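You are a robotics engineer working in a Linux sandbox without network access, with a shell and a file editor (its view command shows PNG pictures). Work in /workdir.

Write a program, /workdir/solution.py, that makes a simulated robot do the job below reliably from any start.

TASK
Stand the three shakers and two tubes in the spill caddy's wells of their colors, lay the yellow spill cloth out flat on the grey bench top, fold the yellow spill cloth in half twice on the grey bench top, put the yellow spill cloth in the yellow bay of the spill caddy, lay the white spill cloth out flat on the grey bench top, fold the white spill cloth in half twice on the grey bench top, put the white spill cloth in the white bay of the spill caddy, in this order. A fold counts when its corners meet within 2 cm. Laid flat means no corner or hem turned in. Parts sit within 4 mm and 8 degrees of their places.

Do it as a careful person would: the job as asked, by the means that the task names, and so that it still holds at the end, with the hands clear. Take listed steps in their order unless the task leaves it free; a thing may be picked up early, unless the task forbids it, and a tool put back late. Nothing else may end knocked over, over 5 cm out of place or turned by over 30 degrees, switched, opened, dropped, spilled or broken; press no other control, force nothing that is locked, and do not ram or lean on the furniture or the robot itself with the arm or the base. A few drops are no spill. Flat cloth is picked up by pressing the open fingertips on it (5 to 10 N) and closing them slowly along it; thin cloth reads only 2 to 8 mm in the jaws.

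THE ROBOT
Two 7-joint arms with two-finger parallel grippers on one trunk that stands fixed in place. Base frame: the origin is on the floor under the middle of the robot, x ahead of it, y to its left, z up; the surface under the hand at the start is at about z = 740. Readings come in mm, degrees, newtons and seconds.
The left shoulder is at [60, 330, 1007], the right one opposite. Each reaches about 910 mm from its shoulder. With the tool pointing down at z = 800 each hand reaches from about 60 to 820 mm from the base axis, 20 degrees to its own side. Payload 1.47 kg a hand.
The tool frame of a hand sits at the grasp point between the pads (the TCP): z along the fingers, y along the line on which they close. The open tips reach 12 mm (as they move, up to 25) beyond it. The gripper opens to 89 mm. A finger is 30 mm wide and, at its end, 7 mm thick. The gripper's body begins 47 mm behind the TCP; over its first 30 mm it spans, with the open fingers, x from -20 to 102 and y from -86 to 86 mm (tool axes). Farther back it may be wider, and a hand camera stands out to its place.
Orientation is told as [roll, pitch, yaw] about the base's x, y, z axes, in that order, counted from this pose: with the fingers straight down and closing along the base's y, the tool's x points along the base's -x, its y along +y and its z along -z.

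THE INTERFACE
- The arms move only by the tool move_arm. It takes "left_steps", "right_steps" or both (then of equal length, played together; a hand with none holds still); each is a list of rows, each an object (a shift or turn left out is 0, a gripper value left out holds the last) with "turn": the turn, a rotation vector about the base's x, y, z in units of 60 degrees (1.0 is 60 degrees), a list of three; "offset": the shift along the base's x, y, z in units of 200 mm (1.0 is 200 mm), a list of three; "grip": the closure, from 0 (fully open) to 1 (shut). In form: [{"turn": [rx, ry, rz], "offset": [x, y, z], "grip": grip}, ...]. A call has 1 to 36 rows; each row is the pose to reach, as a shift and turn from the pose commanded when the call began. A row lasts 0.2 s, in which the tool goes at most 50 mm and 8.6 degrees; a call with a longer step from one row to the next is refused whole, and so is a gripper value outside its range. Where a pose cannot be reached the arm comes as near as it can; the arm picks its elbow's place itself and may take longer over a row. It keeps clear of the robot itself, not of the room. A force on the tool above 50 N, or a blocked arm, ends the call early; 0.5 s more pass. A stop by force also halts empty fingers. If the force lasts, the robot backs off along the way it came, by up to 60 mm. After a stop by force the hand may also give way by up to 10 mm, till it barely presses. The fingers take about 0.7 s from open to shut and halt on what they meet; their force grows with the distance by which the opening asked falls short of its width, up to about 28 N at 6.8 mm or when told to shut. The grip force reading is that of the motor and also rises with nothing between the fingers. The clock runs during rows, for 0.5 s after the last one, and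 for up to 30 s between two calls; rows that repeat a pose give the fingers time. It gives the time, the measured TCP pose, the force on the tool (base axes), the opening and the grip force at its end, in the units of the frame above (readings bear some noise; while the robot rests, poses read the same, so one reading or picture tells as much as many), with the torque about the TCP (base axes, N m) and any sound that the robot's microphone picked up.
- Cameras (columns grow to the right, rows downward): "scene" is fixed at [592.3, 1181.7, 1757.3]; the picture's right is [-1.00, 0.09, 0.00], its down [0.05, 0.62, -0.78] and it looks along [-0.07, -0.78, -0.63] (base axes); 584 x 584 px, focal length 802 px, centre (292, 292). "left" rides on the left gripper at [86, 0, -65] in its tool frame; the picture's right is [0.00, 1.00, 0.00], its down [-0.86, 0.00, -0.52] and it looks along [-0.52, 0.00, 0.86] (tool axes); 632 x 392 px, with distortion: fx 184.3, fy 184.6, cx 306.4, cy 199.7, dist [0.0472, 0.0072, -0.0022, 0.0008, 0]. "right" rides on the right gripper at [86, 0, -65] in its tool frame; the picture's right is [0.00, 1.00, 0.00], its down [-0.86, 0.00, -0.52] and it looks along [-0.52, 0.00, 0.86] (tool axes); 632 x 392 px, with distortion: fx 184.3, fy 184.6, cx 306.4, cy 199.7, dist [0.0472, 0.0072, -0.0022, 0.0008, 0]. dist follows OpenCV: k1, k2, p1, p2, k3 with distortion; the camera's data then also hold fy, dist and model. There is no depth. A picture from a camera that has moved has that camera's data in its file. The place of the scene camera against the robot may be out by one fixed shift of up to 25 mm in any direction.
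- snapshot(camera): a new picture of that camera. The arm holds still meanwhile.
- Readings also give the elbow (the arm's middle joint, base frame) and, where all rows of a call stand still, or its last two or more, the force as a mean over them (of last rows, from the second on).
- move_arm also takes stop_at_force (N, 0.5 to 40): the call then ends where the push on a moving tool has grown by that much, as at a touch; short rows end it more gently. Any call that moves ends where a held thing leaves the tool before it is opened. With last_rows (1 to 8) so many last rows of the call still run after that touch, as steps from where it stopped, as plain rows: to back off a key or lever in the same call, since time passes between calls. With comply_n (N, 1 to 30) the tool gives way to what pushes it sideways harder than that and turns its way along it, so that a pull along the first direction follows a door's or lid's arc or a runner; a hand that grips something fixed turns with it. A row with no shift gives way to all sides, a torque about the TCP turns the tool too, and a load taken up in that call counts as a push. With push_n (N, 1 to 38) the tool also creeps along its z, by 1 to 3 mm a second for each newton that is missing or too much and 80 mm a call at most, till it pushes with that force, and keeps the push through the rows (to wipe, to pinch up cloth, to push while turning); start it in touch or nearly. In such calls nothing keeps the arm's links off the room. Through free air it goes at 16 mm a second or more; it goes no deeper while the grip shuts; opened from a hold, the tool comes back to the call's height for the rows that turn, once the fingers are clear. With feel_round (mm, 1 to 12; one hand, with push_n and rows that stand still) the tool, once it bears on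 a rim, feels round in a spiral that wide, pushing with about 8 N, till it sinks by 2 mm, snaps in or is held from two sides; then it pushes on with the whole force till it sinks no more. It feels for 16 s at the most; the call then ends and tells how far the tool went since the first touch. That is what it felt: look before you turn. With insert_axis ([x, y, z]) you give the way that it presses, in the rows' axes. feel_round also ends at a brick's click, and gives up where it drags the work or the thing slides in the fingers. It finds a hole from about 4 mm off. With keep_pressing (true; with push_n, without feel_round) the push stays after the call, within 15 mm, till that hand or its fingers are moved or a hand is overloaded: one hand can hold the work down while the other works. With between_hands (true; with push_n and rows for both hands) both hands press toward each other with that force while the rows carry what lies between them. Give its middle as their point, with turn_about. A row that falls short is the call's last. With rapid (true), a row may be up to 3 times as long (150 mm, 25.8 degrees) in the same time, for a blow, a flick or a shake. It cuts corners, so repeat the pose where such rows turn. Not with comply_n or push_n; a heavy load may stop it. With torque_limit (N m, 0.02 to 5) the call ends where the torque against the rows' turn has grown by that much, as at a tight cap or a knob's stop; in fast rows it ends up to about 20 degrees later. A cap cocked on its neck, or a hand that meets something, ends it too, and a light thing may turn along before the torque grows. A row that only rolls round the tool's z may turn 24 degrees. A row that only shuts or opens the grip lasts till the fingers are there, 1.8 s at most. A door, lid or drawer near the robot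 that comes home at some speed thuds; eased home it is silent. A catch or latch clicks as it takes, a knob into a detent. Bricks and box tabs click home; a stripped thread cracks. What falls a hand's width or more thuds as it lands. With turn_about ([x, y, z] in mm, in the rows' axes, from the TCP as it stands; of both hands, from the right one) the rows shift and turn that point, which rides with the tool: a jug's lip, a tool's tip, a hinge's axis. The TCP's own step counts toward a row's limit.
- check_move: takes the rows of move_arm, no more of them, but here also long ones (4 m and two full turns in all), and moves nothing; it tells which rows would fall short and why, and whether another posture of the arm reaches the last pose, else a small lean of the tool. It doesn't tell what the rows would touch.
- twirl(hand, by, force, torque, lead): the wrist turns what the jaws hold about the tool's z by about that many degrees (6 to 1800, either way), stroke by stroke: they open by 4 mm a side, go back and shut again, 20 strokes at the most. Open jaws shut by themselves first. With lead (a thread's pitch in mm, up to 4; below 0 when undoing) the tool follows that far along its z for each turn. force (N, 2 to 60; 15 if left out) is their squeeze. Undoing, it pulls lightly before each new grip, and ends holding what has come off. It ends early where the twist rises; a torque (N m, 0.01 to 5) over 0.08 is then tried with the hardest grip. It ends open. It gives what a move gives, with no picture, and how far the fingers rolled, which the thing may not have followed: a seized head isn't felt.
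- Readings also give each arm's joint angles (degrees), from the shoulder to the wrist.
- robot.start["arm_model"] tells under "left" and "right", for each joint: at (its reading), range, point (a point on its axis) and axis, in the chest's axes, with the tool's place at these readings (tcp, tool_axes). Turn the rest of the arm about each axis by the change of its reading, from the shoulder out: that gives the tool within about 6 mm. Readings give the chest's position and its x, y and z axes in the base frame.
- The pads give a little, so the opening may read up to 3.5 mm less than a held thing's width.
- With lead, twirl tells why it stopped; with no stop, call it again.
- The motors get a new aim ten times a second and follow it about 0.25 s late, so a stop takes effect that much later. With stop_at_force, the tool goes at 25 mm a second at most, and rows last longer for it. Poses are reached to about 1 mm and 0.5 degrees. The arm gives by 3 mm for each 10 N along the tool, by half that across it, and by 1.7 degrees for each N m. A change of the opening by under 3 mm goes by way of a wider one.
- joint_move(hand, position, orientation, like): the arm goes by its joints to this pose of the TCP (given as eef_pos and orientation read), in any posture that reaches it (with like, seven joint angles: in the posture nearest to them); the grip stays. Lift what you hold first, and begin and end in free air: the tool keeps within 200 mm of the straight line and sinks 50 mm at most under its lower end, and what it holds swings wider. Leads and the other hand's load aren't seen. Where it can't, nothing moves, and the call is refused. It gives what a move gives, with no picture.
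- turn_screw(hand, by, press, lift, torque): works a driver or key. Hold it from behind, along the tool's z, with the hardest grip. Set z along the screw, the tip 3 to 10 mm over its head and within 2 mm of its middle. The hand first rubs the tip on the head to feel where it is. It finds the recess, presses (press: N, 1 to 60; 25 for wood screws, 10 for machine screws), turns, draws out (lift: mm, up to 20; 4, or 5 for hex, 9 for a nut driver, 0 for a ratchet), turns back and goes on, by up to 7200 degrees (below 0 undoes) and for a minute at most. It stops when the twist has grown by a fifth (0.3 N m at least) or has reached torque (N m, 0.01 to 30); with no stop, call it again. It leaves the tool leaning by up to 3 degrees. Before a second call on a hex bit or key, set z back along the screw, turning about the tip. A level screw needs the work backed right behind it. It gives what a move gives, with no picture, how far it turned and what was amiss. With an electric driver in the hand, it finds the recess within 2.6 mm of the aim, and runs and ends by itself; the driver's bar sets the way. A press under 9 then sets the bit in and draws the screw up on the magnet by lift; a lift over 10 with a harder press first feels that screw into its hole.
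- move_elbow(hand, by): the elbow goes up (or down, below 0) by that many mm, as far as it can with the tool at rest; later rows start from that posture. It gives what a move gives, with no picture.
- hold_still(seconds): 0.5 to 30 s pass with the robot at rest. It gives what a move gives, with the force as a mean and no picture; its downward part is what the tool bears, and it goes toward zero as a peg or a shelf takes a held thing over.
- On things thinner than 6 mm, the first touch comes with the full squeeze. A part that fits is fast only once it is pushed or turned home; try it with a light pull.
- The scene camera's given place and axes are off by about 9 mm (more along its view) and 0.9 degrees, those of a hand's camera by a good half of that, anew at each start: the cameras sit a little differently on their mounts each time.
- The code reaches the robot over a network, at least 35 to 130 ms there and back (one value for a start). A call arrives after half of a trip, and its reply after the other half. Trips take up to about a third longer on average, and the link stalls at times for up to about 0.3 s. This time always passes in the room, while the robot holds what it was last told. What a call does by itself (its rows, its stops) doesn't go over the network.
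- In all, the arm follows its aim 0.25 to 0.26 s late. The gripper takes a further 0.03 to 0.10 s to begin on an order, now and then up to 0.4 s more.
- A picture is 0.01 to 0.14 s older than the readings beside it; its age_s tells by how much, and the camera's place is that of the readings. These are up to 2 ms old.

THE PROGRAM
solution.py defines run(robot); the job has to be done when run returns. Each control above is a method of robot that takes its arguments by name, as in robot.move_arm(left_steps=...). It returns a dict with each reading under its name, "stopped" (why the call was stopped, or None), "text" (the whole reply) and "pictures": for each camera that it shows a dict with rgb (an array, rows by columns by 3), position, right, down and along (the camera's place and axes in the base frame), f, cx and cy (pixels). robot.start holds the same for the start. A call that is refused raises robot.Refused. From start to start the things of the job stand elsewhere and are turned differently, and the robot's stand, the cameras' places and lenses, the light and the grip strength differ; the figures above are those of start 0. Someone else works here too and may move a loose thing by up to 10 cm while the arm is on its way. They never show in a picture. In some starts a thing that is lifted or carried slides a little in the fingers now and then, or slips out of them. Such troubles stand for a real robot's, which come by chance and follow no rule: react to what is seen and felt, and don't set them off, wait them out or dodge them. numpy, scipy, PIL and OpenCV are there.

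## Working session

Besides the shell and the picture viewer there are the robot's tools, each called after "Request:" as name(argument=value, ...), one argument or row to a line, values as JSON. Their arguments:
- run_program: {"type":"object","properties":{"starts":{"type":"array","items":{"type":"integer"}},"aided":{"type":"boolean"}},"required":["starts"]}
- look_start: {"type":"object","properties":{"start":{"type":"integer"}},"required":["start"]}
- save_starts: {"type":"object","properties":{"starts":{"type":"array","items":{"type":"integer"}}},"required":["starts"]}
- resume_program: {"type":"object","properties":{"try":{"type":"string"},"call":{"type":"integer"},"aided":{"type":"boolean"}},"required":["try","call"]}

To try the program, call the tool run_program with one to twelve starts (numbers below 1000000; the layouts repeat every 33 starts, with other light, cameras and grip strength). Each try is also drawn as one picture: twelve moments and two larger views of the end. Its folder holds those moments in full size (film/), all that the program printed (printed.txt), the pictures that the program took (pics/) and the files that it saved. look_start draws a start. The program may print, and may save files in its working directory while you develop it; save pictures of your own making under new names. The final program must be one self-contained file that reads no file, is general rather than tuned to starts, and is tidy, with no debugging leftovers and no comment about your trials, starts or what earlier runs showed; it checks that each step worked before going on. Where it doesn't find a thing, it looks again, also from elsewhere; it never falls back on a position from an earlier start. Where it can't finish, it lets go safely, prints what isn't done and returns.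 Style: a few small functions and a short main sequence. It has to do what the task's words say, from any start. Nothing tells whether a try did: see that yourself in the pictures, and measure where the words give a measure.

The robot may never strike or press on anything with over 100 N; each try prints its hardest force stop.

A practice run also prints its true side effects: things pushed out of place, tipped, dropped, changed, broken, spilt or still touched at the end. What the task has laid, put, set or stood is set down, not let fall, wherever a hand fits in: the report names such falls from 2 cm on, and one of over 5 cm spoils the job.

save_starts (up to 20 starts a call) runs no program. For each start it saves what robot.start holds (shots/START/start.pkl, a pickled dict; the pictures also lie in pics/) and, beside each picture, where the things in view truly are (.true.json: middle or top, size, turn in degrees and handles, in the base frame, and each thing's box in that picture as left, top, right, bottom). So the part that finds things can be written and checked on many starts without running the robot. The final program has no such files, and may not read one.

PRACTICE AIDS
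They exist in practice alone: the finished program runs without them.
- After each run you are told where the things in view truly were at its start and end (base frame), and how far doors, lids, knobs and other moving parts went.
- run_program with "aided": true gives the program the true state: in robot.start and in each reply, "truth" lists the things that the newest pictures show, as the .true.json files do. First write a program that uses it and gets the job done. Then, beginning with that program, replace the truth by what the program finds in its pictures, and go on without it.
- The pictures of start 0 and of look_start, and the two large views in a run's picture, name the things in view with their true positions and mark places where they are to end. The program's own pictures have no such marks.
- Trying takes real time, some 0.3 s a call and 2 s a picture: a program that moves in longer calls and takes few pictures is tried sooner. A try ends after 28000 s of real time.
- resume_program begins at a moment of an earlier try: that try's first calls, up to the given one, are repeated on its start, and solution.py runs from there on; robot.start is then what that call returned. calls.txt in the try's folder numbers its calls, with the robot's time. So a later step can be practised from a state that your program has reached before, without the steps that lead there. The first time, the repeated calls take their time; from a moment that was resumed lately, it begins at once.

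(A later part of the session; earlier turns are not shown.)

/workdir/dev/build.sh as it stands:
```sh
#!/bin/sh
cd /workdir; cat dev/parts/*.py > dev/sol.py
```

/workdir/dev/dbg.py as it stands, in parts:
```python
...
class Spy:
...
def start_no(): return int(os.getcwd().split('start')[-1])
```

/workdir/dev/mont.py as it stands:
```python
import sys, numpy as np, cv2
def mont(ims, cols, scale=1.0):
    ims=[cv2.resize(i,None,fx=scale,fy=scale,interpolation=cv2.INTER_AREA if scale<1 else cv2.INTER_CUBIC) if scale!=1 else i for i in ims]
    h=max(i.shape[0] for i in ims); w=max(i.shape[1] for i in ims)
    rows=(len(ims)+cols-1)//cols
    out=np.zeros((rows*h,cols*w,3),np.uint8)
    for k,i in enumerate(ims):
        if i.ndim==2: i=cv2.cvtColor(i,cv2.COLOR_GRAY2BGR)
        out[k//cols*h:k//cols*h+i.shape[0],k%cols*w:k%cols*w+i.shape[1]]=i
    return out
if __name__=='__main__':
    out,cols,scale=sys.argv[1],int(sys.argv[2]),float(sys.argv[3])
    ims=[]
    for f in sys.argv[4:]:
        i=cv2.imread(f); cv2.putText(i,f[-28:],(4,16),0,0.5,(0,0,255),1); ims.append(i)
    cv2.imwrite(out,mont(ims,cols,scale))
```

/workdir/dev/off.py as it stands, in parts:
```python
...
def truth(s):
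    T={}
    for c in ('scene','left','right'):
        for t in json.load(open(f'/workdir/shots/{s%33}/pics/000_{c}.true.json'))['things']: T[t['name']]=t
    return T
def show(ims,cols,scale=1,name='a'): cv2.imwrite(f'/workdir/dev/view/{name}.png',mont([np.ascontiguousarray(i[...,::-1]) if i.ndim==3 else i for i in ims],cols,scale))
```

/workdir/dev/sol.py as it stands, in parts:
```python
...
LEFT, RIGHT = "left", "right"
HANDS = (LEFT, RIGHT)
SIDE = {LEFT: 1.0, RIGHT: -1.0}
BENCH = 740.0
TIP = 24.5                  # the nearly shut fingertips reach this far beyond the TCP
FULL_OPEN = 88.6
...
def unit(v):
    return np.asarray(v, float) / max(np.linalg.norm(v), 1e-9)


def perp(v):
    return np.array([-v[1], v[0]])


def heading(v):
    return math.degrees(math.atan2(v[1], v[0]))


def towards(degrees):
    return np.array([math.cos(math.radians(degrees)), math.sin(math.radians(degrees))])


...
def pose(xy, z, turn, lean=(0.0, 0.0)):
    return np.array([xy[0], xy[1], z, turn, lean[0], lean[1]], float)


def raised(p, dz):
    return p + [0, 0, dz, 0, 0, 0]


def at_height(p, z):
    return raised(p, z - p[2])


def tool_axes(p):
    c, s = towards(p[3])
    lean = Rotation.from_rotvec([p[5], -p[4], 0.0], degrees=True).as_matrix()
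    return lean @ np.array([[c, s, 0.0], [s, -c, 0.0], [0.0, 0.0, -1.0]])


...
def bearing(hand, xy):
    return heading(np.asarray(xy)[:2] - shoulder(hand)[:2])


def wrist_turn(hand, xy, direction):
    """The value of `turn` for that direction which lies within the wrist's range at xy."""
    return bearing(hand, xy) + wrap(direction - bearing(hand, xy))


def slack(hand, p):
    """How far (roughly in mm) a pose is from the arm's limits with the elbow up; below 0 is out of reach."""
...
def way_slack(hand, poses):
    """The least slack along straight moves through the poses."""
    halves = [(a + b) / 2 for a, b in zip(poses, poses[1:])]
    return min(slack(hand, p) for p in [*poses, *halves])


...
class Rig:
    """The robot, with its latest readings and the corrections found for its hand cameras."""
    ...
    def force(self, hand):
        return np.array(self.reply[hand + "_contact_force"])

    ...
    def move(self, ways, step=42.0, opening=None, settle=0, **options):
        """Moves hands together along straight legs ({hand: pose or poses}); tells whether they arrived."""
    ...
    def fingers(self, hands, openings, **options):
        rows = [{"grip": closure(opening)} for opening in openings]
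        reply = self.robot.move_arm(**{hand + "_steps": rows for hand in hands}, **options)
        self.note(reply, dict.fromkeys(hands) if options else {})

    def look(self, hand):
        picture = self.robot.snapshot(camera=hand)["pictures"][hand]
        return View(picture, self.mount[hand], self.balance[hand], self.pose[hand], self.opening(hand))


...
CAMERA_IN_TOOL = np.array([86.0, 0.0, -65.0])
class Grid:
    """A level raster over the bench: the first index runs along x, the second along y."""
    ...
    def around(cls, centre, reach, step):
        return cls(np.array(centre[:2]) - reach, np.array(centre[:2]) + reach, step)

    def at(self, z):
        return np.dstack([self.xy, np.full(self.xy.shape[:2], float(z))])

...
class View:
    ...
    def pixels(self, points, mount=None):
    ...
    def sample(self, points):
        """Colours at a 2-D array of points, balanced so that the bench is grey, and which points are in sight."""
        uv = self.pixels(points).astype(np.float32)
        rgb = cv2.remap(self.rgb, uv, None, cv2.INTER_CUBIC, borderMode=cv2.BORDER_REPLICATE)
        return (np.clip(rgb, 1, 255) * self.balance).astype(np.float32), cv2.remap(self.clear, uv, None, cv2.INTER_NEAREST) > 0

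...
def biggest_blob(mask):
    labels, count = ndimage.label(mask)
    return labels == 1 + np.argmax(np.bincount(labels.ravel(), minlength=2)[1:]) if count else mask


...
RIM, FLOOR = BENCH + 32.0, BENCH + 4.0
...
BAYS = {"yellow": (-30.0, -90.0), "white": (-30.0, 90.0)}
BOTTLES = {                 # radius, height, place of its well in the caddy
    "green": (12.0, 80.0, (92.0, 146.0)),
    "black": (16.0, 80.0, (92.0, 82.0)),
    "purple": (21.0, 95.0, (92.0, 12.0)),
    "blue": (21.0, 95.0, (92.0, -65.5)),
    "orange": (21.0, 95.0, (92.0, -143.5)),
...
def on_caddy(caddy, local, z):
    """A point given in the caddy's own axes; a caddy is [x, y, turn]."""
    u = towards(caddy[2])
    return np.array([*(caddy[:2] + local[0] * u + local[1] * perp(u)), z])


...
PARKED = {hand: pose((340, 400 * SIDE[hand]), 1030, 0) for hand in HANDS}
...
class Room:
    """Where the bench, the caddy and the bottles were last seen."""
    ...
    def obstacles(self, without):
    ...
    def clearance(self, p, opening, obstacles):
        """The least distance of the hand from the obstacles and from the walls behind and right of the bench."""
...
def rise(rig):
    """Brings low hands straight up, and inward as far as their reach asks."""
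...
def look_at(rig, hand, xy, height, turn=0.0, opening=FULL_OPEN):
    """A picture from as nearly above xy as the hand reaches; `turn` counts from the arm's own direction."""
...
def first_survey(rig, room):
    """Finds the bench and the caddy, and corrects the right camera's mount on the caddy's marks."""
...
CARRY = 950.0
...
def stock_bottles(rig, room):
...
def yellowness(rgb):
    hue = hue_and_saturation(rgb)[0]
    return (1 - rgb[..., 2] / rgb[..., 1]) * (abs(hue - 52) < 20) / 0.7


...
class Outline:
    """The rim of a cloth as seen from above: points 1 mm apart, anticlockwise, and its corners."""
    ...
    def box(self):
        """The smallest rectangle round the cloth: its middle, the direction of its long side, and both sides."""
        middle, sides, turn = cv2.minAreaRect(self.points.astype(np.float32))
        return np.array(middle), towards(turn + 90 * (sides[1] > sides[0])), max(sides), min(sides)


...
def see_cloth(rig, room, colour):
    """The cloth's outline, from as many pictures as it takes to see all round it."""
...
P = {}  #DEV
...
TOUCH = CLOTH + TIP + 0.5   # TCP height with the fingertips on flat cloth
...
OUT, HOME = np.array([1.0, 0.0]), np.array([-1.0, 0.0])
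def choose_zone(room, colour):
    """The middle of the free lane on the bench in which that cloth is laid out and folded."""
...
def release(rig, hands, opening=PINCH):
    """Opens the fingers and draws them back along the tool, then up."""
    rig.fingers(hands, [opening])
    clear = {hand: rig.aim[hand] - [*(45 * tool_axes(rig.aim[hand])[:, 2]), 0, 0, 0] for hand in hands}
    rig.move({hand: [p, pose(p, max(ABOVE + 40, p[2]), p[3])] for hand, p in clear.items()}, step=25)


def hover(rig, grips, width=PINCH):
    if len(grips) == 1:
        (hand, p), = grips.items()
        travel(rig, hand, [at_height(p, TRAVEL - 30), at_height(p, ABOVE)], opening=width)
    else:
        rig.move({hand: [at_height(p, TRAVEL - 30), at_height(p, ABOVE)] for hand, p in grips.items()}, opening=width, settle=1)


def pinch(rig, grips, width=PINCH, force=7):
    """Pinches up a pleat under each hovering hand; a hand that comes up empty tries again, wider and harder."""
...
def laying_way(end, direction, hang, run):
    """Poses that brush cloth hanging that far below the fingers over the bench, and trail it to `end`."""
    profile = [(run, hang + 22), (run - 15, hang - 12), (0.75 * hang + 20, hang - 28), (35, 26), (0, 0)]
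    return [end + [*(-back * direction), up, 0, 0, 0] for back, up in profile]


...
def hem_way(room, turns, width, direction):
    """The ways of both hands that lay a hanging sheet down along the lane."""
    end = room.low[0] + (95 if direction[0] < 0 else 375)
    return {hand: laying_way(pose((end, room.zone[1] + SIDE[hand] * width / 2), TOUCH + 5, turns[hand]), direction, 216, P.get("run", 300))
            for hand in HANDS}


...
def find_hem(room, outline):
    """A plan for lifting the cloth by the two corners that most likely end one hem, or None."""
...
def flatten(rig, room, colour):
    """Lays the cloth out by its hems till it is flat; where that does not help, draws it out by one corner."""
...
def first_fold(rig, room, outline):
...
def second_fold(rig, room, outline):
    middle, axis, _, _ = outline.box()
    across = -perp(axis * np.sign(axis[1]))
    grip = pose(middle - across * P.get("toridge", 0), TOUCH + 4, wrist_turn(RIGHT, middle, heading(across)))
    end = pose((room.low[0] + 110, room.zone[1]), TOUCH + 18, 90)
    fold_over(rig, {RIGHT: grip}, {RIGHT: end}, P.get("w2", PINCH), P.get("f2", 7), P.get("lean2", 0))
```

```bash
cd /workdir/dev; cat t4.py | head -20; cat > t12.py <<'E'
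from off import *
np.set_printoptions(precision=0,suppress=True)
def room_of(s):
    T=truth(s); r=Room(); b=T['grey bench top']; r.low=np.array(b['top'][:2])-[395,596]; r.high=np.array(b['top'][:2])+[395,596]
    y,w=(np.array(T[c+' bay of the spill caddy']['top'][:2],float) for c in BAYS); u=-perp(unit(w-y)); r.caddy=np.array([*((y+w)/2+30*u),heading(u)]); r.seated=set(BOTTLES); return r
if __name__=='__main__':
  for s in range(33):
    r=room_of(s); out=[]
    for c in BAYS:
        choose_zone(r,c); turns={LEFT:90,RIGHT:-90}
        sl=[min(way_slack(h,hem_way(r,turns,205,d)[h]) for h in HANDS) for d in (HOME,OUT)]
        xy=on_caddy(r.caddy,BAYS[c],0)[:2]; ob=r.obstacles(None); res=[]
        for k in range(4):
            for lean in (0,10,20,30,40):
                t=wrist_turn(RIGHT,xy,r.caddy[2]+90*k); p=pose(xy,782,t,lean*towards(bearing(RIGHT,xy)))
                if way_slack(RIGHT,[p,at_height(p,930)])>0: break
            res.append(f'{lean}/{r.clearance(p,60,ob):.0f}')
        out.append(f'z{r.zone[1]:4.0f} lay {sl[0]:.0f} {sl[1]:.0f} bay {xy} '+' '.join(res))
    print(s,' | '.join(out))
E
python3 t12.py
```

```text
from off import *
import time
np.set_printoptions(precision=0,suppress=True,linewidth=200)
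for s in range(33):
    T=truth(s); r=Room(); b=np.array(T['grey bench top']['top'][:2]) if 'grey bench top' in T else None
    try:
        r.low,r.high=b-[395,596],b+[395,596]; r.caddy=np.r_[T['spill caddy']['centre'][:2],T['spill caddy']['yaw']]
        for col in BOTTLES: r.bottles[col]=np.array([x for n,x in T.items() if n.startswith(col) and 'bay' not in n][0]['centre'][:2])
    except Exception as e: print(s,'no truth',e); continue
    r.bare=(r.inside(BENCH_GRID.xy)>0)&(BENCH_GRID.xy[...,1]<b[1]+330)
    o=[];t0=time.time()
    for k in range(12):
        if len(r.seated)==5: break
        c=next_transfer(r)
        if c is None: o.append('STUCK'); break
        col,d,(h,pick,put)=c; o.append(f"{col[:3]}{'' if d else '>'+h[0]}{np.linalg.norm(pick[4:]):.0f}")
        if d: r.seated.add(col)
        else: r.bottles[col]=put[:2]
    print(s,*o,round(time.time()-t0,1))
0 z  20 lay 54 49 bay [ 531. -392.] 0/0 0/22 0/30 0/22 | z  20 lay 54 49 bay [ 358. -444.] 0/0 0/27 0/30 0/22
1 z -82 lay 39 37 bay [ 558. -607.] 0/0 40/0 0/30 0/21 | z  20 lay 54 49 bay [ 392. -538.] 0/0 40/0 0/30 0/21
2 z  94 lay 33 35 bay [ 420. -383.] 0/0 0/21 0/30 0/21 | z  94 lay 33 35 bay [ 556. -265.] 0/0 0/27 0/30 0/21
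3 z  18 lay 54 49 bay [ 434. -498.] 0/0 0/22 0/30 0/22 | z  20 lay 54 49 bay [ 556. -365.] 0/0 0/27 0/30 0/22
4 z  30 lay 26 59 bay [ 587. -321.] 0/0 0/21 0/30 0/21 | z  30 lay 26 59 bay [ 747. -403.] 0/0 0/26 0/30 0/21
5 z  54 lay 47 42 bay [ 670. -362.] 0/0 40/0 0/30 0/21 | z  54 lay 47 42 bay [ 491. -337.] 0/0 40/0 0/30 0/21
6 z -82 lay 5 48 bay [ 431. -606.] 0/0 0/21 40/0 0/21 | z  20 lay 30 61 bay [ 497. -439.] 0/0 0/27 40/0 0/21
7 z  20 lay 30 61 bay [ 594. -476.] 0/0 40/0 0/30 0/21 | z  20 lay 30 61 bay [ 414. -478.] 0/0 0/26 0/30 0/21
8 z  22 lay 54 49 bay [ 595. -450.] 0/0 40/0 0/30 0/21 | z  22 lay 54 49 bay [ 429. -383.] 0/0 40/0 0/30 0/21
9 z 110 lay 26 32 bay [ 385. -312.] 0/0 0/21 0/30 0/21 | z 180 lay -4 23 bay [ 448. -144.] 0/0 0/27 0/30 0/21
10 z  18 lay 54 49 bay [ 515. -353.] 0/0 0/21 0/30 40/0 | z  20 lay 54 49 bay [ 693. -321.] 0/0 0/27 0/30 40/0
11 z  20 lay 54 49 bay [ 657. -394.] 0/0 0/21 0/30 0/21 | z  20 lay 54 49 bay [ 486. -450.] 0/0 0/27 0/30 0/21
12 z -32 lay 51 46 bay [ 583. -551.] 0/0 0/21 0/30 0/21 | z  20 lay 54 49 bay [ 431. -648.] 40/0 0/26 0/30 0/21
13 z  54 lay 47 42 bay [ 564. -349.] 0/0 0/21 0/30 0/21 | z  54 lay 47 42 bay [ 398. -418.] 0/0 0/27 0/30 0/21
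14 z  18 lay 54 49 bay [ 410. -376.] 0/0 0/21 0/30 0/21 | z  20 lay 54 49 bay [ 569. -461.] 0/0 0/26 0/30 40/0
15 z  94 lay 33 35 bay [ 480. -277.] 0/0 0/21 0/30 0/21 | z  94 lay 33 35 bay [ 407. -441.] 40/0 0/27 0/30 0/21
16 z -32 lay 51 46 bay [ 450. -581.] 0/0 0/21 0/30 0/21 | z  20 lay 54 49 bay [ 469. -402.] 0/0 0/27 40/0 0/21
17 z  42 lay 22 56 bay [ 641. -276.] 40/0 0/21 0/30 0/21 | z  42 lay 22 56 bay [ 643. -456.] 40/0 0/26 0/30 0/21
18 z  20 lay 54 49 bay [ 637. -391.] 0/0 40/0 0/30 0/21 | z  20 lay 54 49 bay [ 458. -375.] 0/0 40/0 0/30 0/21
19 z  90 lay 2 47 bay [ 650. -275.] 0/0 0/21 0/30 0/21 | z  90 lay 2 47 bay [ 588. -444.] 40/0 0/27 0/30 0/21
20 z -82 lay 39 37 bay [ 666. -634.] 0/0 0/22 0/30 0/22 | z  20 lay 54 49 bay [ 492. -680.] 0/0 0/27 0/30 0/22
21 z  20 lay 30 61 bay [ 605. -364.] 40/0 0/21 0/30 0/21 | z  20 lay 30 61 bay [ 623. -543.] 0/0 0/27 0/30 0/21
22 z 118 lay 22 31 bay [ 565. -287.] 0/0 0/21 0/30 0/21 | z 118 lay 22 31 bay [ 402. -363.] 0/0 0/27 0/30 0/21
23 z  20 lay 30 61 bay [ 730. -477.] 0/0 40/0 0/30 0/21 | z  20 lay 30 61 bay [ 550. -477.] 0/0 40/0 0/30 0/21
24 z  62 lay 45 40 bay [ 535. -285.] 0/0 0/21 0/30 0/21 | z 106 lay 28 33 bay [ 430. -431.] 0/0 0/27 0/30 0/21
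25 z  20 lay 30 61 bay [ 617. -415.] 0/0 0/21 0/30 0/21 | z  20 lay 30 61 bay [ 471. -520.] 0/0 0/27 0/30 0/21
26 z  98 lay -2 45 bay [ 690. -369.] 0/0 40/0 0/30 0/21 | z  98 lay -2 45 bay [ 521. -306.] 0/0 0/27 0/30 0/21
27 z  26 lay 53 48 bay [ 604. -504.] 0/0 0/21 0/30 0/21 | z  34 lay 51 46 bay [ 517. -346.] 0/0 0/26 0/30 0/21
28 z 132 lay 17 29 bay [ 721. -228.] 0/0 40/0 0/30 0/21 | z 146 lay 12 27 bay [ 543. -251.] 0/0 40/0 0/30 0/21
29 z  78 lay 41 37 bay [ 389. -442.] 0/0 0/21 0/30 0/21 | z  78 lay 41 37 bay [ 361. -264.] 0/0 0/27 40/0 0/21
30 z  18 lay 54 49 bay [ 568. -401.] 0/0 40/0 0/30 0/21 | z  20 lay 54 49 bay [ 389. -421.] 0/0 0/27 0/30 0/21
31 z  30 lay 52 47 bay [ 570. -363.] 0/0 0/21 0/30 0/21 | z  42 lay 49 44 bay [ 404. -434.] 0/0 0/27 0/30 0/21
32 z -32 lay 51 46 bay [ 353. -486.] 0/0 0/21 0/30 0/21 | z  20 lay 54 49 bay [ 521. -421.] 0/0 0/27 0/30 0/21
```

```bash
cd /workdir/dev; python3 - <<'E'
p='parts/70_cloth.py'; s=open(p).read()
s=s.replace("""    return {hand: laying_way(pose((end, room.zone[1] + SIDE[hand] * width / 2), TOUCH + 5, turns[hand]), direction, 216, P.get("run", 300))
            for hand in HANDS}
""","""    ways = {hand: laying_way(pose((end, room.zone[1] + SIDE[hand] * width / 2), TOUCH + 5, turns[hand]), direction, 216, 300)
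            for hand in HANDS}
    for way in ways.values():
        way[0][4] = way[1][4] = 8.0 * (direction[0] < 0)
    return ways
""")
s+='''

def bay_middle(room, colour):
    return on_caddy(room.caddy, BAYS[colour], FLOOR)[:2]


def bay_stance(room, colour, skew):
    """The best pose for laying a folded cloth in its bay, with the hand turned by `skew` against the cloth's sides."""
    xy, obstacles = bay_middle(room, colour), room.obstacles(None)
    stances = [pose(xy, TOUCH + 16, wrist_turn(RIGHT, xy, room.caddy[2] + skew + k * 90)) for k in range(4)]
    return max(stances, key=lambda p: min(way_slack(RIGHT, [p, at_height(p, CARRY)]), room.clearance(p, 70, obstacles)))


def stow(rig, room, colour, outline):
    middle, axis, _, _ = outline.box()
    along = max((axis, -axis, perp(axis), -perp(axis)), key=lambda v: v[0])
    width, skew = P.get("w3", 70), P.get("skew", 0)
    spot = middle + P.get("du", 0) * along + P.get("dv", 0) * perp(along)
    grip = pose(spot, TOUCH + 14, wrist_turn(RIGHT, spot, heading(along) + skew))
    hover(rig, {RIGHT: grip}, width)
    if not pinch(rig, {RIGHT: grip}, width, P.get("f3", 8)):
        return
    rig.move({RIGHT: at_height(grip, 900)}, step=15, settle=2)
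    P.get("hang", lambda: 0)()  #DEV
    put = bay_stance(room, colour, skew)
    put[:2] += Rotation.from_euler("z", put[3] - grip[3], degrees=True).apply([*(spot - middle), 0])[:2]
    rig.move({RIGHT: [at_height(grip, 935), at_height(put, 935), raised(put, 50)]}, step=30, settle=2)
    rig.move({RIGHT: raised(put, -8)}, step=10, stop_at_force=2)
    release(rig, [RIGHT], width)
'''
open(p,'w').write(s)
E
sh build.sh
cat > devx.py <<'E'
from sol import *
import glob
def last_pic(): return sorted(glob.glob('pics/*.png'))[-1]
def low_look(rig,c,dist,z,tag):
    p=pose((0,0),0,90,(0,-45)); p[:3]=np.array([c[0],c[1]+dist,z])-tool_axes(p)@CAMERA_IN_TOOL
    rig.move({LEFT:[at_height(p,930),p]},opening=FULL_OPEN,settle=2); v=rig.look(LEFT)
    u,w=v.pixels(np.array([c[0],c[1],760 if dist<250 else 815])).astype(int); a,b=(90,45) if dist<250 else (70,60)
    im=np.pad(v.rgb,((100,100),(100,100),(0,0)))[w-b+100:w+b+100,u-a+100:u+a+100,::-1][::-1,::-1].astype('u1')
    cv2.imwrite(f's_{len(glob.glob("s_*.png")):02d}_{tag}.png',im); rig.move({LEFT:[at_height(p,930),PARKED[LEFT]]})
def probe(rig,xy,turn):
    p=pose(xy,800,wrist_turn(RIGHT,xy,turn))
    if slack(RIGHT,p)<10: p[3]=wrist_turn(RIGHT,xy,turn+180)
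    rig.move({RIGHT:[at_height(rig.aim[RIGHT],max(830,rig.aim[RIGHT][2])),at_height(p,830),p]},opening=0,settle=2)
    rig.move({RIGHT:at_height(p,760)},step=3,stop_at_force=2); z,f=rig.pose[RIGHT][2],rig.force(RIGHT)[2]
    rig.fingers([RIGHT],[0,0,0],push_n=4); z2,f2=rig.pose[RIGHT][2],rig.force(RIGHT)[2]
    rig.move({RIGHT:at_height(p,830)})
    return f'{z-TIP-BENCH:.1f}@{f:.0f}/{z2-TIP-BENCH:.1f}@{f2:.0f}'
def probes(rig,o,tag):
    middle,axis,_,_=o.box(); u=max((axis,-axis,perp(axis),-perp(axis)),key=lambda v:v[0]); v=perp(u); out=[]
    for s in (1,-1):
        c=o.points[np.argmax(o.points@(u+s*v))]
        out.append(probe(rig,c-8*u-s*v*1,heading(v)))
    print('PROBE',tag,*out); rise(rig)
E
cat > ../solution.py <<'E'
import sys; sys.path.insert(0,'/workdir/dev')
from sol import *
from dbg import *
from devx import *
VAR={100:dict(),101:dict(lean1=25,lean2=25,skew=90),102:dict(w2=70,skew=45,du=15,dv=15),103:dict(lean1=25,lean2=25,w2=70,w3=85,f3=10),
     104:dict(toridge=20,skew=90,w3=85,f3=10),105:dict(lean1=25,lean2=25,toridge=20,skew=-45,du=15,dv=15),106:dict(foldrun=290,facing=180,w3=50),107:dict(lean2=32,foldrun=290,facing=180,skew=90,w3=50),
     108:dict(facing=180,w2=70,toridge=20,skew=90,du=20),109:dict(facing=90,lean1=15,lean2=15,letgo=50,dv=20),110:dict(facing=90,lean2=25,w2=85,f2=10,skew=-45,du=20,dv=20,w3=55),111:dict(facing=180,lean2=25,toridge=-15,skew=90,du=-20)}
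def run(robot):
    np.set_printoptions(precision=1,suppress=True,linewidth=250)
    s=Spy(robot); rig=Rig(s); room=Room(); P.update(VAR[start_no()]); print(P)
    try:
        first_survey(rig,room)
        print('bench',room.low,room.high,'caddy',room.caddy,'mount',rig.mount[RIGHT])
        stock_bottles(rig,room); print('BOTTLES DONE')
        for colour in BAYS:
          try:
            choose_zone(room,colour); print('zone',room.zone); P['tag']='first'
            o=flatten(rig,room,colour); print('FLAT')
            P['hang']=lambda:0
            first_fold(rig,room,o); P['tag']='fold1'; room.cloths[colour]=np.array([room.low[0]+140,room.zone[1]]); o=see_cloth(rig,room,colour); probes(rig,o,'fold1'); low_look(rig,o.centre,245,805,'fold1')
            P['hang']=lambda:low_look(rig,rig.pose[RIGHT],300,835,'hang')
            second_fold(rig,room,o); P['tag']='fold2'; o=see_cloth(rig,room,colour); probes(rig,o,'fold2'); low_look(rig,o.centre,190,805,'fold2')
            stow(rig,room,colour,o)
            for t in (0,):
                v=look_at(rig,RIGHT,bay_middle(room,colour),1020,t); cv2.imwrite(f'b_{colour}.png',np.clip(v.sample(Grid.around(bay_middle(room,colour),130,1.0).at(755))[0],0,255).astype('u1')[::-1,::-1,::-1])
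            print('STOWED')
          except Trouble: print(traceback.format_exc()); break
        print('DONE')
    except Exception: print(traceback.format_exc())
E
cat > t13.py <<'E'
from off import *
from t12 import room_of
import time
np.set_printoptions(precision=0,suppress=True,linewidth=200)
ims=[]
for s in (4,10,9,26,13,5,16,0):
  r=room_of(s); choose_zone(r,'yellow'); L=[l for l in open(f'/workdir/runs/013_start{s}/log.txt') if l.startswith('SEE')]
  for k in range(0,5):
    f=glob.glob(f'/workdir/runs/013_start{s}/o_{k:02d}*')[0]; im=cv2.imread(f); c=np.array([float(x) for x in L[k].split('[')[1].split(']')[0].split()])
    g=Grid.around(c,210,1.25); m=biggest_blob(ndimage.binary_fill_holes(ndimage.binary_closing(yellowness(im[::-1,::-1,::-1].astype('f4')+1)>.45,iterations=3)))
    o=Outline(m,g); t0=time.time(); plan=find_hem(r,o); px=lambda p: tuple(int(v) for v in ((g.xy[-1,-1]-p)/1.25)[::-1])
    if plan:
        for h,p in plan[0].items():
            for d in (-25,25): q=p[:2]+d*perp(towards(p[3])); cv2.line(im,px(q-15*towards(p[3])),px(q+15*towards(p[3])),(255,0,0) if h==LEFT else (0,0,255),3)
        cv2.putText(im,'HOME' if plan[2][0]<0 else 'OUT',(5,20),0,.7,(0,255,0),2)
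    ims.append(im[...,::-1])
show(ims,10,.42)
E
python3 t13.py
```

```text
(no output)
```

View /workdir/dev/view/a.png

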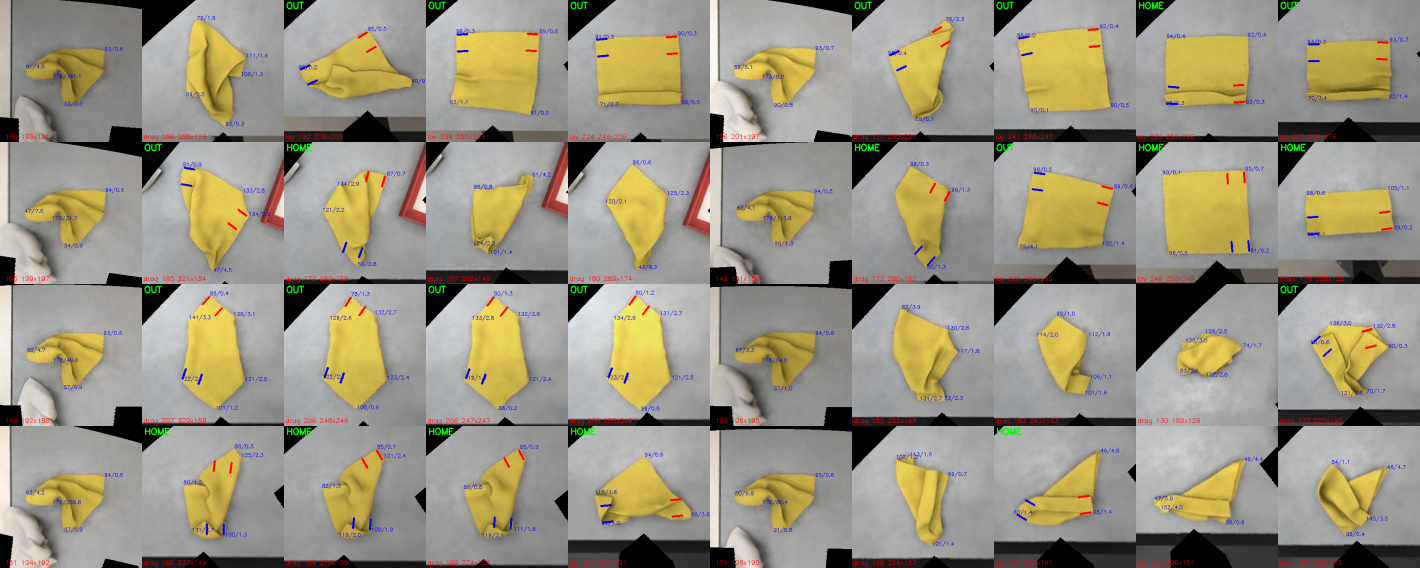

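Request:
run_program(
  starts=[100,101,102,103,104,105,106,107,108,109,110,111],
)

```text
start 100: the program ran to its end; ended at 890 s after 383 calls; force stops 0; side effects: none; picture: runs/014_start100/film.png
truly, at the start (base frame, mm): spill caddy middle [487.0, -545.0, 756.0], turned 67.0 degrees; orange acid neutralizer shaker middle [589.0, -301.0, 787.0], turned -82.0 degrees; blue base neutralizer shaker middle [688.0, -77.0, 787.0], turned -118.0 degrees; purple absorbent shaker middle [495.0, -252.0, 787.0], turned 179.0 degrees; black waste bag tube middle [407.0, -109.0, 780.0], turned -158.0 degrees; green test strip tube middle [774.0, -21.0, 780.0], turned -148.0 degrees; yellow spill cloth middle [726.0, 147.0, 759.0]; grey bench top top [599.0, -298.0, 740.0], turned -90.0 degrees; yellow bay of the spill caddy top [558.0, -607.0, 744.0], turned 67.0 degrees; white spill cloth middle [576.0, 238.0, 758.0]; white bay of the spill caddy top [392.0, -538.0, 744.0], turned 67.0 degrees; folded teal scrub top middle [428.0, 488.0, 769.0], turned -89.0 degrees
truly, at the end (base frame, mm): spill caddy middle [485.0, -544.0, 756.0], turned 68.0 degrees; orange acid neutralizer shaker middle [652.0, -513.0, 791.0], turned -101.0 degrees; blue base neutralizer shaker middle [580.0, -484.0, 791.0], turned -155.0 degrees; purple absorbent shaker middle [509.0, -454.0, 791.0], turned 153.0 degrees; black waste bag tube middle [443.0, -427.0, 784.0], turned 156.0 degrees; green test strip tube middle [384.0, -403.0, 784.0], turned 131.0 degrees; yellow spill cloth middle [554.0, -600.0, 760.0]; grey bench top top [599.0, -298.0, 740.0], turned -90.0 degrees; white spill cloth middle [400.0, -507.0, 770.0]; white bay of the spill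 caddy top [390.0, -537.0, 744.0], turned 68.0 degrees; folded teal scrub top middle [428.0, 488.0, 769.0], turned -89.0 degrees; folded teal scrub top middle [435.0, 491.0, 749.0], turned -91.0 degrees

start 101: the program ran to its end; ended at 941 s after 379 calls; force stops 0; side effects: none; picture: runs/014_start101/film.png
truly, at the start (base frame, mm): spill caddy middle [508.0, -347.0, 756.0], turned -49.0 degrees; orange acid neutralizer shaker middle [395.0, -3.0, 787.0], turned -101.0 degrees; blue base neutralizer shaker middle [499.0, 132.0, 787.0], turned 1.0 degrees; purple absorbent shaker middle [615.0, 80.0, 787.0], turned 109.0 degrees; black waste bag tube middle [552.0, -68.0, 780.0], turned 107.0 degrees; green test strip tube middle [854.0, -36.0, 780.0], turned 169.0 degrees; yellow spill cloth middle [725.0, 347.0, 759.0]; grey bench top top [599.0, -98.0, 740.0], turned -90.0 degrees; yellow bay of the spill caddy top [420.0, -383.0, 744.0], turned -49.0 degrees; white spill cloth middle [517.0, 435.0, 761.0]; white bay of the spill caddy top [556.0, -265.0, 744.0], turned -49.0 degrees
truly, at the end (base frame, mm): spill caddy middle [507.0, -347.0, 756.0], turned -49.0 degrees; orange acid neutralizer shaker middle [458.0, -510.0, 791.0], turned -169.0 degrees; blue base neutralizer shaker middle [517.0, -460.0, 791.0], turned -32.0 degrees; purple absorbent shaker middle [576.0, -408.0, 791.0], turned 94.0 degrees; black waste bag tube middle [628.0, -362.0, 784.0], turned 61.0 degrees; green test strip tube middle [677.0, -320.0, 784.0], turned 75.0 degrees; yellow spill cloth middle [427.0, -372.0, 769.0]; grey bench top top [599.0, -98.0, 740.0], turned -90.0 degrees; yellow bay of the spill caddy top [419.0, -383.0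, 744.0], turned -49.0 degrees; white spill cloth middle [330.0, 93.0, 749.0]; white bay of the spill caddy top [555.0, -265.0, 744.0], turned -49.0 degrees

start 102: the program ran to its end; ended at 953 s after 405 calls; force stops 0; side effects: none; picture: runs/014_start102/film.png
truly, at the start (base frame, mm): spill caddy middle [517.0, -452.0, 756.0], turned -42.0 degrees; orange acid neutralizer shaker middle [651.0, 125.0, 787.0], turned 1.0 degrees; blue base neutralizer shaker middle [773.0, -21.0, 787.0], turned -67.0 degrees; purple absorbent shaker middle [532.0, -134.0, 787.0], turned -137.0 degrees; black waste bag tube middle [698.0, -86.0, 780.0], turned 168.0 degrees; green test strip tube middle [637.0, 1.0, 780.0], turned -33.0 degrees; yellow spill cloth middle [725.0, 247.0, 759.0]; grey bench top top [599.0, -198.0, 740.0], turned -90.0 degrees; yellow bay of the spill caddy top [434.0, -498.0, 744.0], turned -42.0 degrees; white spill cloth middle [576.0, 338.0, 758.0]; white bay of the spill caddy top [556.0, -365.0, 744.0], turned -42.0 degrees
truly, at the end (base frame, mm): spill caddy middle [517.0, -452.0, 756.0], turned -42.0 degrees; orange acid neutralizer shaker middle [487.0, -620.0, 791.0], turned -70.0 degrees; blue base neutralizer shaker middle [540.0, -562.0, 791.0], turned -56.0 degrees; purple absorbent shaker middle [592.0, -505.0, 791.0], turned -178.0 degrees; black waste bag tube middle [640.0, -454.0, 784.0], turned -75.0 degrees; green test strip tube middle [683.0, -407.0, 784.0], turned 129.0 degrees; yellow spill cloth middle [411.0, -453.0, 764.0]; grey bench top top [599.0, -198.0, 740.0], turned -90.0 degrees; yellow bay of the spill caddy top [434.0, -498.0, 744.0], turned -42.0 degrees; white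 spill cloth middle [563.0, -375.0, 765.0]; folded teal scrub top middle [428.0, 588.0, 769.0], turned -89.0 degrees; folded teal scrub top middle [435.0, 591.0, 749.0], turned -91.0 degrees

start 103: the program ran to its end; ended at 469 s after 207 calls; force stops 0; side effects: none; picture: runs/014_start103/film.png
truly, at the start (base frame, mm): spill caddy middle [653.0, -389.0, 756.0], turned -117.0 degrees; orange acid neutralizer shaker middle [685.0, 158.0, 787.0], turned 5.0 degrees; blue base neutralizer shaker middle [450.0, -45.0, 787.0], turned 22.0 degrees; purple absorbent shaker middle [773.0, 19.0, 787.0], turned -150.0 degrees; black waste bag tube middle [602.0, 104.0, 780.0], turned 6.0 degrees; green test strip tube middle [621.0, -121.0, 780.0], turned -99.0 degrees; yellow spill cloth middle [776.0, 297.0, 759.0]; grey bench top top [649.0, -148.0, 740.0], turned -90.0 degrees; yellow bay of the spill caddy top [587.0, -321.0, 744.0], turned -117.0 degrees; white spill cloth middle [574.0, 363.0, 759.0]; white bay of the spill caddy top [747.0, -403.0, 744.0], turned -117.0 degrees
truly, at the end (base frame, mm): spill caddy middle [653.0, -389.0, 756.0], turned -117.0 degrees; orange acid neutralizer shaker middle [483.0, -405.0, 791.0], turned -43.0 degrees; blue base neutralizer shaker middle [552.0, -440.0, 791.0], turned -26.0 degrees; purple absorbent shaker middle [622.0, -476.0, 791.0], turned 155.0 degrees; black waste bag tube middle [684.0, -507.0, 784.0], turned -49.0 degrees; green test strip tube middle [740.0, -537.0, 784.0], turned -135.0 degrees; yellow spill cloth middle [437.0, -8.0, 749.0]; grey bench top top [649.0, -148.0, 740.0], turned -90.0 degrees; yellow bay of the spill caddy top [587.0, -321.0,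 744.0], turned -117.0 degrees; white spill cloth middle [574.0, 363.0, 759.0]; white bay of the spill caddy top [747.0, -403.0, 744.0], turned -117.0 degrees

start 104: the program ran to its end; ended at 483 s after 209 calls; force stops 0; side effects: none; picture: runs/014_start104/film.png
truly, at the start (base frame, mm): spill caddy middle [585.0, -320.0, 756.0], turned 82.0 degrees; orange acid neutralizer shaker middle [615.0, 159.0, 787.0], turned 157.0 degrees; blue base neutralizer shaker middle [678.0, -100.0, 787.0], turned -34.0 degrees; purple absorbent shaker middle [626.0, 257.0, 787.0], turned -139.0 degrees; black waste bag tube middle [755.0, 1.0, 780.0], turned 16.0 degrees; green test strip tube middle [588.0, -23.0, 780.0], turned 173.0 degrees; yellow spill cloth middle [725.0, 347.0, 759.0]; grey bench top top [599.0, -98.0, 740.0], turned -90.0 degrees; yellow bay of the spill caddy top [670.0, -362.0, 744.0], turned 82.0 degrees; white spill cloth middle [576.0, 438.0, 758.0]; white bay of the spill caddy top [491.0, -337.0, 744.0], turned 82.0 degrees
truly, at the end (base frame, mm): spill caddy middle [584.0, -320.0, 756.0], turned 82.0 degrees; orange acid neutralizer shaker middle [739.0, -248.0, 791.0], turned 123.0 degrees; blue base neutralizer shaker middle [661.0, -239.0, 791.0], turned -46.0 degrees; purple absorbent shaker middle [585.0, -227.0, 791.0], turned -177.0 degrees; black waste bag tube middle [515.0, -217.0, 784.0], turned 4.0 degrees; green test strip tube middle [452.0, -209.0, 784.0], turned 100.0 degrees; yellow spill cloth middle [376.0, 50.0, 743.0]; grey bench top top [599.0, -98.0, 740.0], turned -90.0 degrees; white spill cloth middle [576.0, 438.0, 758.0]; white bay of the spill caddy top [490.0, -337.0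, 744.0], turned 82.0 degrees

start 105: the program ran to its end; ended at 869 s after 360 calls; force stops 0; side effects: none; picture: runs/014_start105/film.png
truly, at the start (base frame, mm): spill caddy middle [492.0, -534.0, 756.0], turned -22.0 degrees; orange acid neutralizer shaker middle [662.0, -101.0, 787.0], turned 173.0 degrees; blue base neutralizer shaker middle [630.0, -272.0, 787.0], turned -66.0 degrees; purple absorbent shaker middle [669.0, 65.0, 787.0], turned 121.0 degrees; black waste bag tube middle [705.0, -175.0, 780.0], turned 133.0 degrees; green test strip tube middle [689.0, -228.0, 780.0], turned -93.0 degrees; yellow spill cloth middle [776.0, 147.0, 759.0]; grey bench top top [649.0, -298.0, 740.0], turned -90.0 degrees; yellow bay of the spill caddy top [431.0, -606.0, 744.0], turned -22.0 degrees; white spill cloth middle [626.0, 238.0, 758.0]; white bay of the spill caddy top [497.0, -439.0, 744.0], turned -22.0 degrees
truly, at the end (base frame, mm): spill caddy middle [491.0, -534.0, 756.0], turned -22.0 degrees; orange acid neutralizer shaker middle [523.0, -701.0, 791.0], turned 114.0 degrees; blue base neutralizer shaker middle [552.0, -629.0, 791.0], turned -103.0 degrees; purple absorbent shaker middle [582.0, -556.0, 791.0], turned 4.0 degrees; black waste bag tube middle [607.0, -492.0, 784.0], turned 148.0 degrees; green test strip tube middle [630.0, -432.0, 784.0], turned 8.0 degrees; yellow spill cloth middle [441.0, -618.0, 762.0]; grey bench top top [649.0, -298.0, 740.0], turned -90.0 degrees; yellow bay of the spill caddy top [430.0, -607.0, 744.0], turned -22.0 degrees; white spill cloth middle [478.0, -454.0, 766.0]; white bay of the spill caddy top [497.0, -439.0, 744.0], turned -22.0 degrees; folded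 teal scrub top middle [478.0, 488.0, 769.0], turned -89.0 degrees; folded teal scrub top middle [485.0, 491.0, 749.0], turned -91.0 degrees

start 106: the program ran to its end; ended at 505 s after 227 calls; force stops 0; side effects: none; picture: runs/014_start106/film.png
truly, at the start (base frame, mm): spill caddy middle [504.0, -447.0, 756.0], turned 91.0 degrees; orange acid neutralizer shaker middle [457.0, -47.0, 787.0], turned 28.0 degrees; blue base neutralizer shaker middle [611.0, -55.0, 787.0], turned 123.0 degrees; purple absorbent shaker middle [712.0, -29.0, 787.0], turned 88.0 degrees; black waste bag tube middle [628.0, -262.0, 780.0], turned -69.0 degrees; green test strip tube middle [623.0, -181.0, 780.0], turned 87.0 degrees; yellow spill cloth middle [775.0, 297.0, 759.0]; grey bench top top [649.0, -148.0, 740.0], turned -90.0 degrees; yellow bay of the spill caddy top [594.0, -476.0, 744.0], turned 91.0 degrees; white spill cloth middle [572.0, 371.0, 759.0]; white bay of the spill caddy top [414.0, -478.0, 744.0], turned 91.0 degrees
truly, at the end (base frame, mm): spill caddy middle [499.0, -446.0, 756.0], turned 91.0 degrees; orange acid neutralizer shaker middle [641.0, -352.0, 791.0], turned -39.0 degrees; blue base neutralizer shaker middle [563.0, -352.0, 791.0], turned 95.0 degrees; purple absorbent shaker middle [485.0, -353.0, 791.0], turned 60.0 degrees; black waste bag tube middle [415.0, -355.0, 784.0], turned -140.0 degrees; green test strip tube middle [351.0, -355.0, 784.0], turned 67.0 degrees; yellow spill cloth middle [533.0, 4.0, 744.0]; grey bench top top [649.0, -148.0, 740.0], turned -90.0 degrees; white spill cloth middle [572.0, 371.0, 759.0]

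start 107: the program ran to its end; ended at 752 s after 318 calls; force stops 0; side effects: none; picture: runs/014_start107/film.png
truly, at the start (base frame, mm): spill caddy middle [523.0, -389.0, 756.0], turned 68.0 degrees; orange acid neutralizer shaker middle [439.0, 24.0, 787.0], turned 130.0 degrees; blue base neutralizer shaker middle [532.0, 110.0, 787.0], turned 14.0 degrees; purple absorbent shaker middle [777.0, -4.0, 787.0], turned -34.0 degrees; black waste bag tube middle [629.0, 130.0, 780.0], turned -81.0 degrees; green test strip tube middle [544.0, -129.0, 780.0], turned -75.0 degrees; yellow spill cloth middle [725.0, 347.0, 759.0]; grey bench top top [599.0, -98.0, 740.0], turned -90.0 degrees; yellow bay of the spill caddy top [595.0, -450.0, 744.0], turned 68.0 degrees; white spill cloth middle [509.0, 438.0, 758.0]; white bay of the spill caddy top [429.0, -383.0, 744.0], turned 68.0 degrees
truly, at the end (base frame, mm): spill caddy middle [521.0, -389.0, 756.0], turned 68.0 degrees; orange acid neutralizer shaker middle [689.0, -357.0, 791.0], turned 85.0 degrees; blue base neutralizer shaker middle [616.0, -328.0, 791.0], turned -29.0 degrees; purple absorbent shaker middle [544.0, -299.0, 791.0], turned -86.0 degrees; black waste bag tube middle [480.0, -273.0, 784.0], turned -110.0 degrees; green test strip tube middle [420.0, -249.0, 784.0], turned -86.0 degrees; yellow spill cloth middle [599.0, -441.0, 763.0]; grey bench top top [599.0, -98.0, 740.0], turned -90.0 degrees; yellow bay of the spill caddy top [594.0, -451.0, 744.0], turned 68.0 degrees; white spill cloth middle [420.0, -372.0, 769.0]; folded teal scrub top middle [428.0, 688.0, 769.0], turned -89.0 degrees

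start 108: the program ran to its end; ended at 468 s after 208 calls; force stops 0; side effects: none; picture: runs/014_start108/film.png
truly, at the start (base frame, mm): spill caddy middle [444.0, -239.0, 756.0], turned -20.0 degrees; orange acid neutralizer shaker middle [726.0, -111.0, 787.0], turned -172.0 degrees; blue base neutralizer shaker middle [814.0, -157.0, 787.0], turned 173.0 degrees; purple absorbent shaker middle [701.0, 121.0, 787.0], turned -4.0 degrees; black waste bag tube middle [581.0, 146.0, 780.0], turned -168.0 degrees; green test strip tube middle [670.0, 14.0, 780.0], turned 179.0 degrees; yellow spill cloth middle [726.0, 248.0, 759.0]; grey bench top top [599.0, -198.0, 740.0], turned -90.0 degrees; yellow bay of the spill caddy top [385.0, -312.0, 744.0], turned -20.0 degrees; white spill cloth middle [576.0, 338.0, 758.0]; white bay of the spill caddy top [448.0, -144.0, 744.0], turned -20.0 degrees
truly, at the end (base frame, mm): spill caddy middle [444.0, -239.0, 756.0], turned -20.0 degrees; orange acid neutralizer shaker middle [480.0, -405.0, 791.0], turned 160.0 degrees; blue base neutralizer shaker middle [507.0, -332.0, 791.0], turned -125.0 degrees; purple absorbent shaker middle [535.0, -260.0, 791.0], turned 15.0 degrees; black waste bag tube middle [558.0, -194.0, 784.0], turned 166.0 degrees; green test strip tube middle [580.0, -134.0, 784.0], turned 170.0 degrees; yellow spill cloth middle [337.0, 108.0, 752.0]; grey bench top top [599.0, -198.0, 740.0], turned -90.0 degrees; yellow bay of the spill caddy top [385.0, -313.0, 744.0], turned -20.0 degrees; white spill cloth middle [576.0, 338.0, 758.0]; white bay of the spill caddy top [447.0, -144.0, 744.0], turned -20.0 degrees

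start 109: the program ran to its end; ended at 935 s after 366 calls; force stops 0; side effects: none; picture: runs/014_start109/film.png
truly, at the start (base frame, mm): spill caddy middle [609.0, -367.0, 756.0], turned -80.0 degrees; orange acid neutralizer shaker middle [620.0, 140.0, 787.0], turned 42.0 degrees; blue base neutralizer shaker middle [602.0, -58.0, 787.0], turned -74.0 degrees; purple absorbent shaker middle [814.0, 29.0, 787.0], turned -114.0 degrees; black waste bag tube middle [533.0, -77.0, 780.0], turned -163.0 degrees; green test strip tube middle [465.0, -130.0, 780.0], turned -110.0 degrees; yellow spill cloth middle [725.0, 247.0, 759.0]; grey bench top top [599.0, -198.0, 740.0], turned -90.0 degrees; yellow bay of the spill caddy top [515.0, -353.0, 744.0], turned -80.0 degrees; white spill cloth middle [576.0, 338.0, 758.0]; white bay of the spill caddy top [693.0, -321.0, 744.0], turned -80.0 degrees
truly, at the end (base frame, mm): spill caddy middle [609.0, -367.0, 756.0], turned -80.0 degrees; orange acid neutralizer shaker middle [483.0, -481.0, 791.0], turned -18.0 degrees; blue base neutralizer shaker middle [559.0, -468.0, 791.0], turned -115.0 degrees; purple absorbent shaker middle [637.0, -454.0, 791.0], turned -152.0 degrees; black waste bag tube middle [705.0, -442.0, 784.0], turned 9.0 degrees; green test strip tube middle [768.0, -431.0, 784.0], turned -145.0 degrees; yellow spill cloth middle [513.0, -362.0, 761.0]; grey bench top top [599.0, -198.0, 740.0], turned -90.0 degrees; yellow bay of the spill caddy top [515.0, -353.0, 744.0], turned -80.0 degrees; white spill cloth middle [340.0, 34.0, 748.0]; white bay of the spill caddy top [692.0, -321.0, 744.0], turned -80.0 degrees

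start 110: the program ran to its end; ended at 832 s after 348 calls; force stops 0; side effects: none; picture: runs/014_start110/film.png
truly, at the start (base frame, mm): spill caddy middle [562.0, -393.0, 756.0], turned 108.0 degrees; orange acid neutralizer shaker middle [486.0, -121.0, 787.0], turned -73.0 degrees; blue base neutralizer shaker middle [638.0, -21.0, 787.0], turned -53.0 degrees; purple absorbent shaker middle [704.0, 220.0, 787.0], turned -114.0 degrees; black waste bag tube middle [674.0, 107.0, 780.0], turned 53.0 degrees; green test strip tube middle [551.0, -24.0, 780.0], turned -126.0 degrees; yellow spill cloth middle [726.0, 348.0, 760.0]; grey bench top top [599.0, -98.0, 740.0], turned -90.0 degrees; yellow bay of the spill caddy top [657.0, -394.0, 744.0], turned 108.0 degrees; white spill cloth middle [576.0, 438.0, 758.0]; white bay of the spill caddy top [486.0, -450.0, 744.0], turned 108.0 degrees
truly, at the end (base frame, mm): spill caddy middle [562.0, -394.0, 756.0], turned 108.0 degrees; orange acid neutralizer shaker middle [670.0, -262.0, 791.0], turned -92.0 degrees; blue base neutralizer shaker middle [596.0, -286.0, 791.0], turned -82.0 degrees; purple absorbent shaker middle [521.0, -310.0, 791.0], turned -138.0 degrees; black waste bag tube middle [455.0, -331.0, 784.0], turned 17.0 degrees; green test strip tube middle [395.0, -352.0, 784.0], turned 78.0 degrees; yellow spill cloth middle [668.0, -354.0, 768.0]; grey bench top top [599.0, -98.0, 740.0], turned -90.0 degrees; yellow bay of the spill caddy top [657.0, -394.0, 744.0], turned 108.0 degrees; white spill cloth middle [320.0, 20.0, 750.0]; white bay of the spill caddy top [486.0, -450.0, 744.0], turned 108.0 degrees

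start 111: the program ran to its end; ended at 795 s after 343 calls; force stops 0; side effects: none; picture: runs/014_start111/film.png
truly, at the start (base frame, mm): spill caddy middle [491.0, -574.0, 756.0], turned 123.0 degrees; orange acid neutralizer shaker middle [709.0, -31.0, 787.0], turned -109.0 degrees; blue base neutralizer shaker middle [505.0, -119.0, 787.0], turned 57.0 degrees; purple absorbent shaker middle [685.0, -194.0, 787.0], turned 55.0 degrees; black waste bag tube middle [542.0, -319.0, 780.0], turned 15.0 degrees; green test strip tube middle [691.0, -104.0, 780.0], turned 75.0 degrees; yellow spill cloth middle [726.0, 197.0, 759.0]; grey bench top top [599.0, -248.0, 740.0], turned -90.0 degrees; yellow bay of the spill caddy top [583.0, -551.0, 744.0], turned 123.0 degrees; white spill cloth middle [529.0, 247.0, 758.0]; white bay of the spill caddy top [432.0, -648.0, 744.0], turned 123.0 degrees
truly, at the end (base frame, mm): spill caddy middle [491.0, -574.0, 756.0], turned 123.0 degrees; orange acid neutralizer shaker middle [562.0, -420.0, 791.0], turned -114.0 degrees; blue base neutralizer shaker middle [496.0, -461.0, 791.0], turned 14.0 degrees; purple absorbent shaker middle [431.0, -503.0, 791.0], turned 14.0 degrees; black waste bag tube middle [372.0, -541.0, 784.0], turned 10.0 degrees; green test strip tube middle [318.0, -577.0, 784.0], turned 162.0 degrees; yellow spill cloth middle [584.0, -542.0, 763.0]; grey bench top top [599.0, -248.0, 740.0], turned -90.0 degrees; yellow bay of the spill caddy top [583.0, -551.0, 744.0], turned 123.0 degrees; white spill cloth middle [437.0, -669.0, 763.0]; white bay of the spill caddy top [432.0, -648.0, 744.0], turned 123.0 degrees; folded teal scrub top middle [428.0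, 538.0, 769.0], turned -89.0 degrees; folded teal scrub top middle [435.0, 541.0, 749.0], turned -91.0 degrees
```

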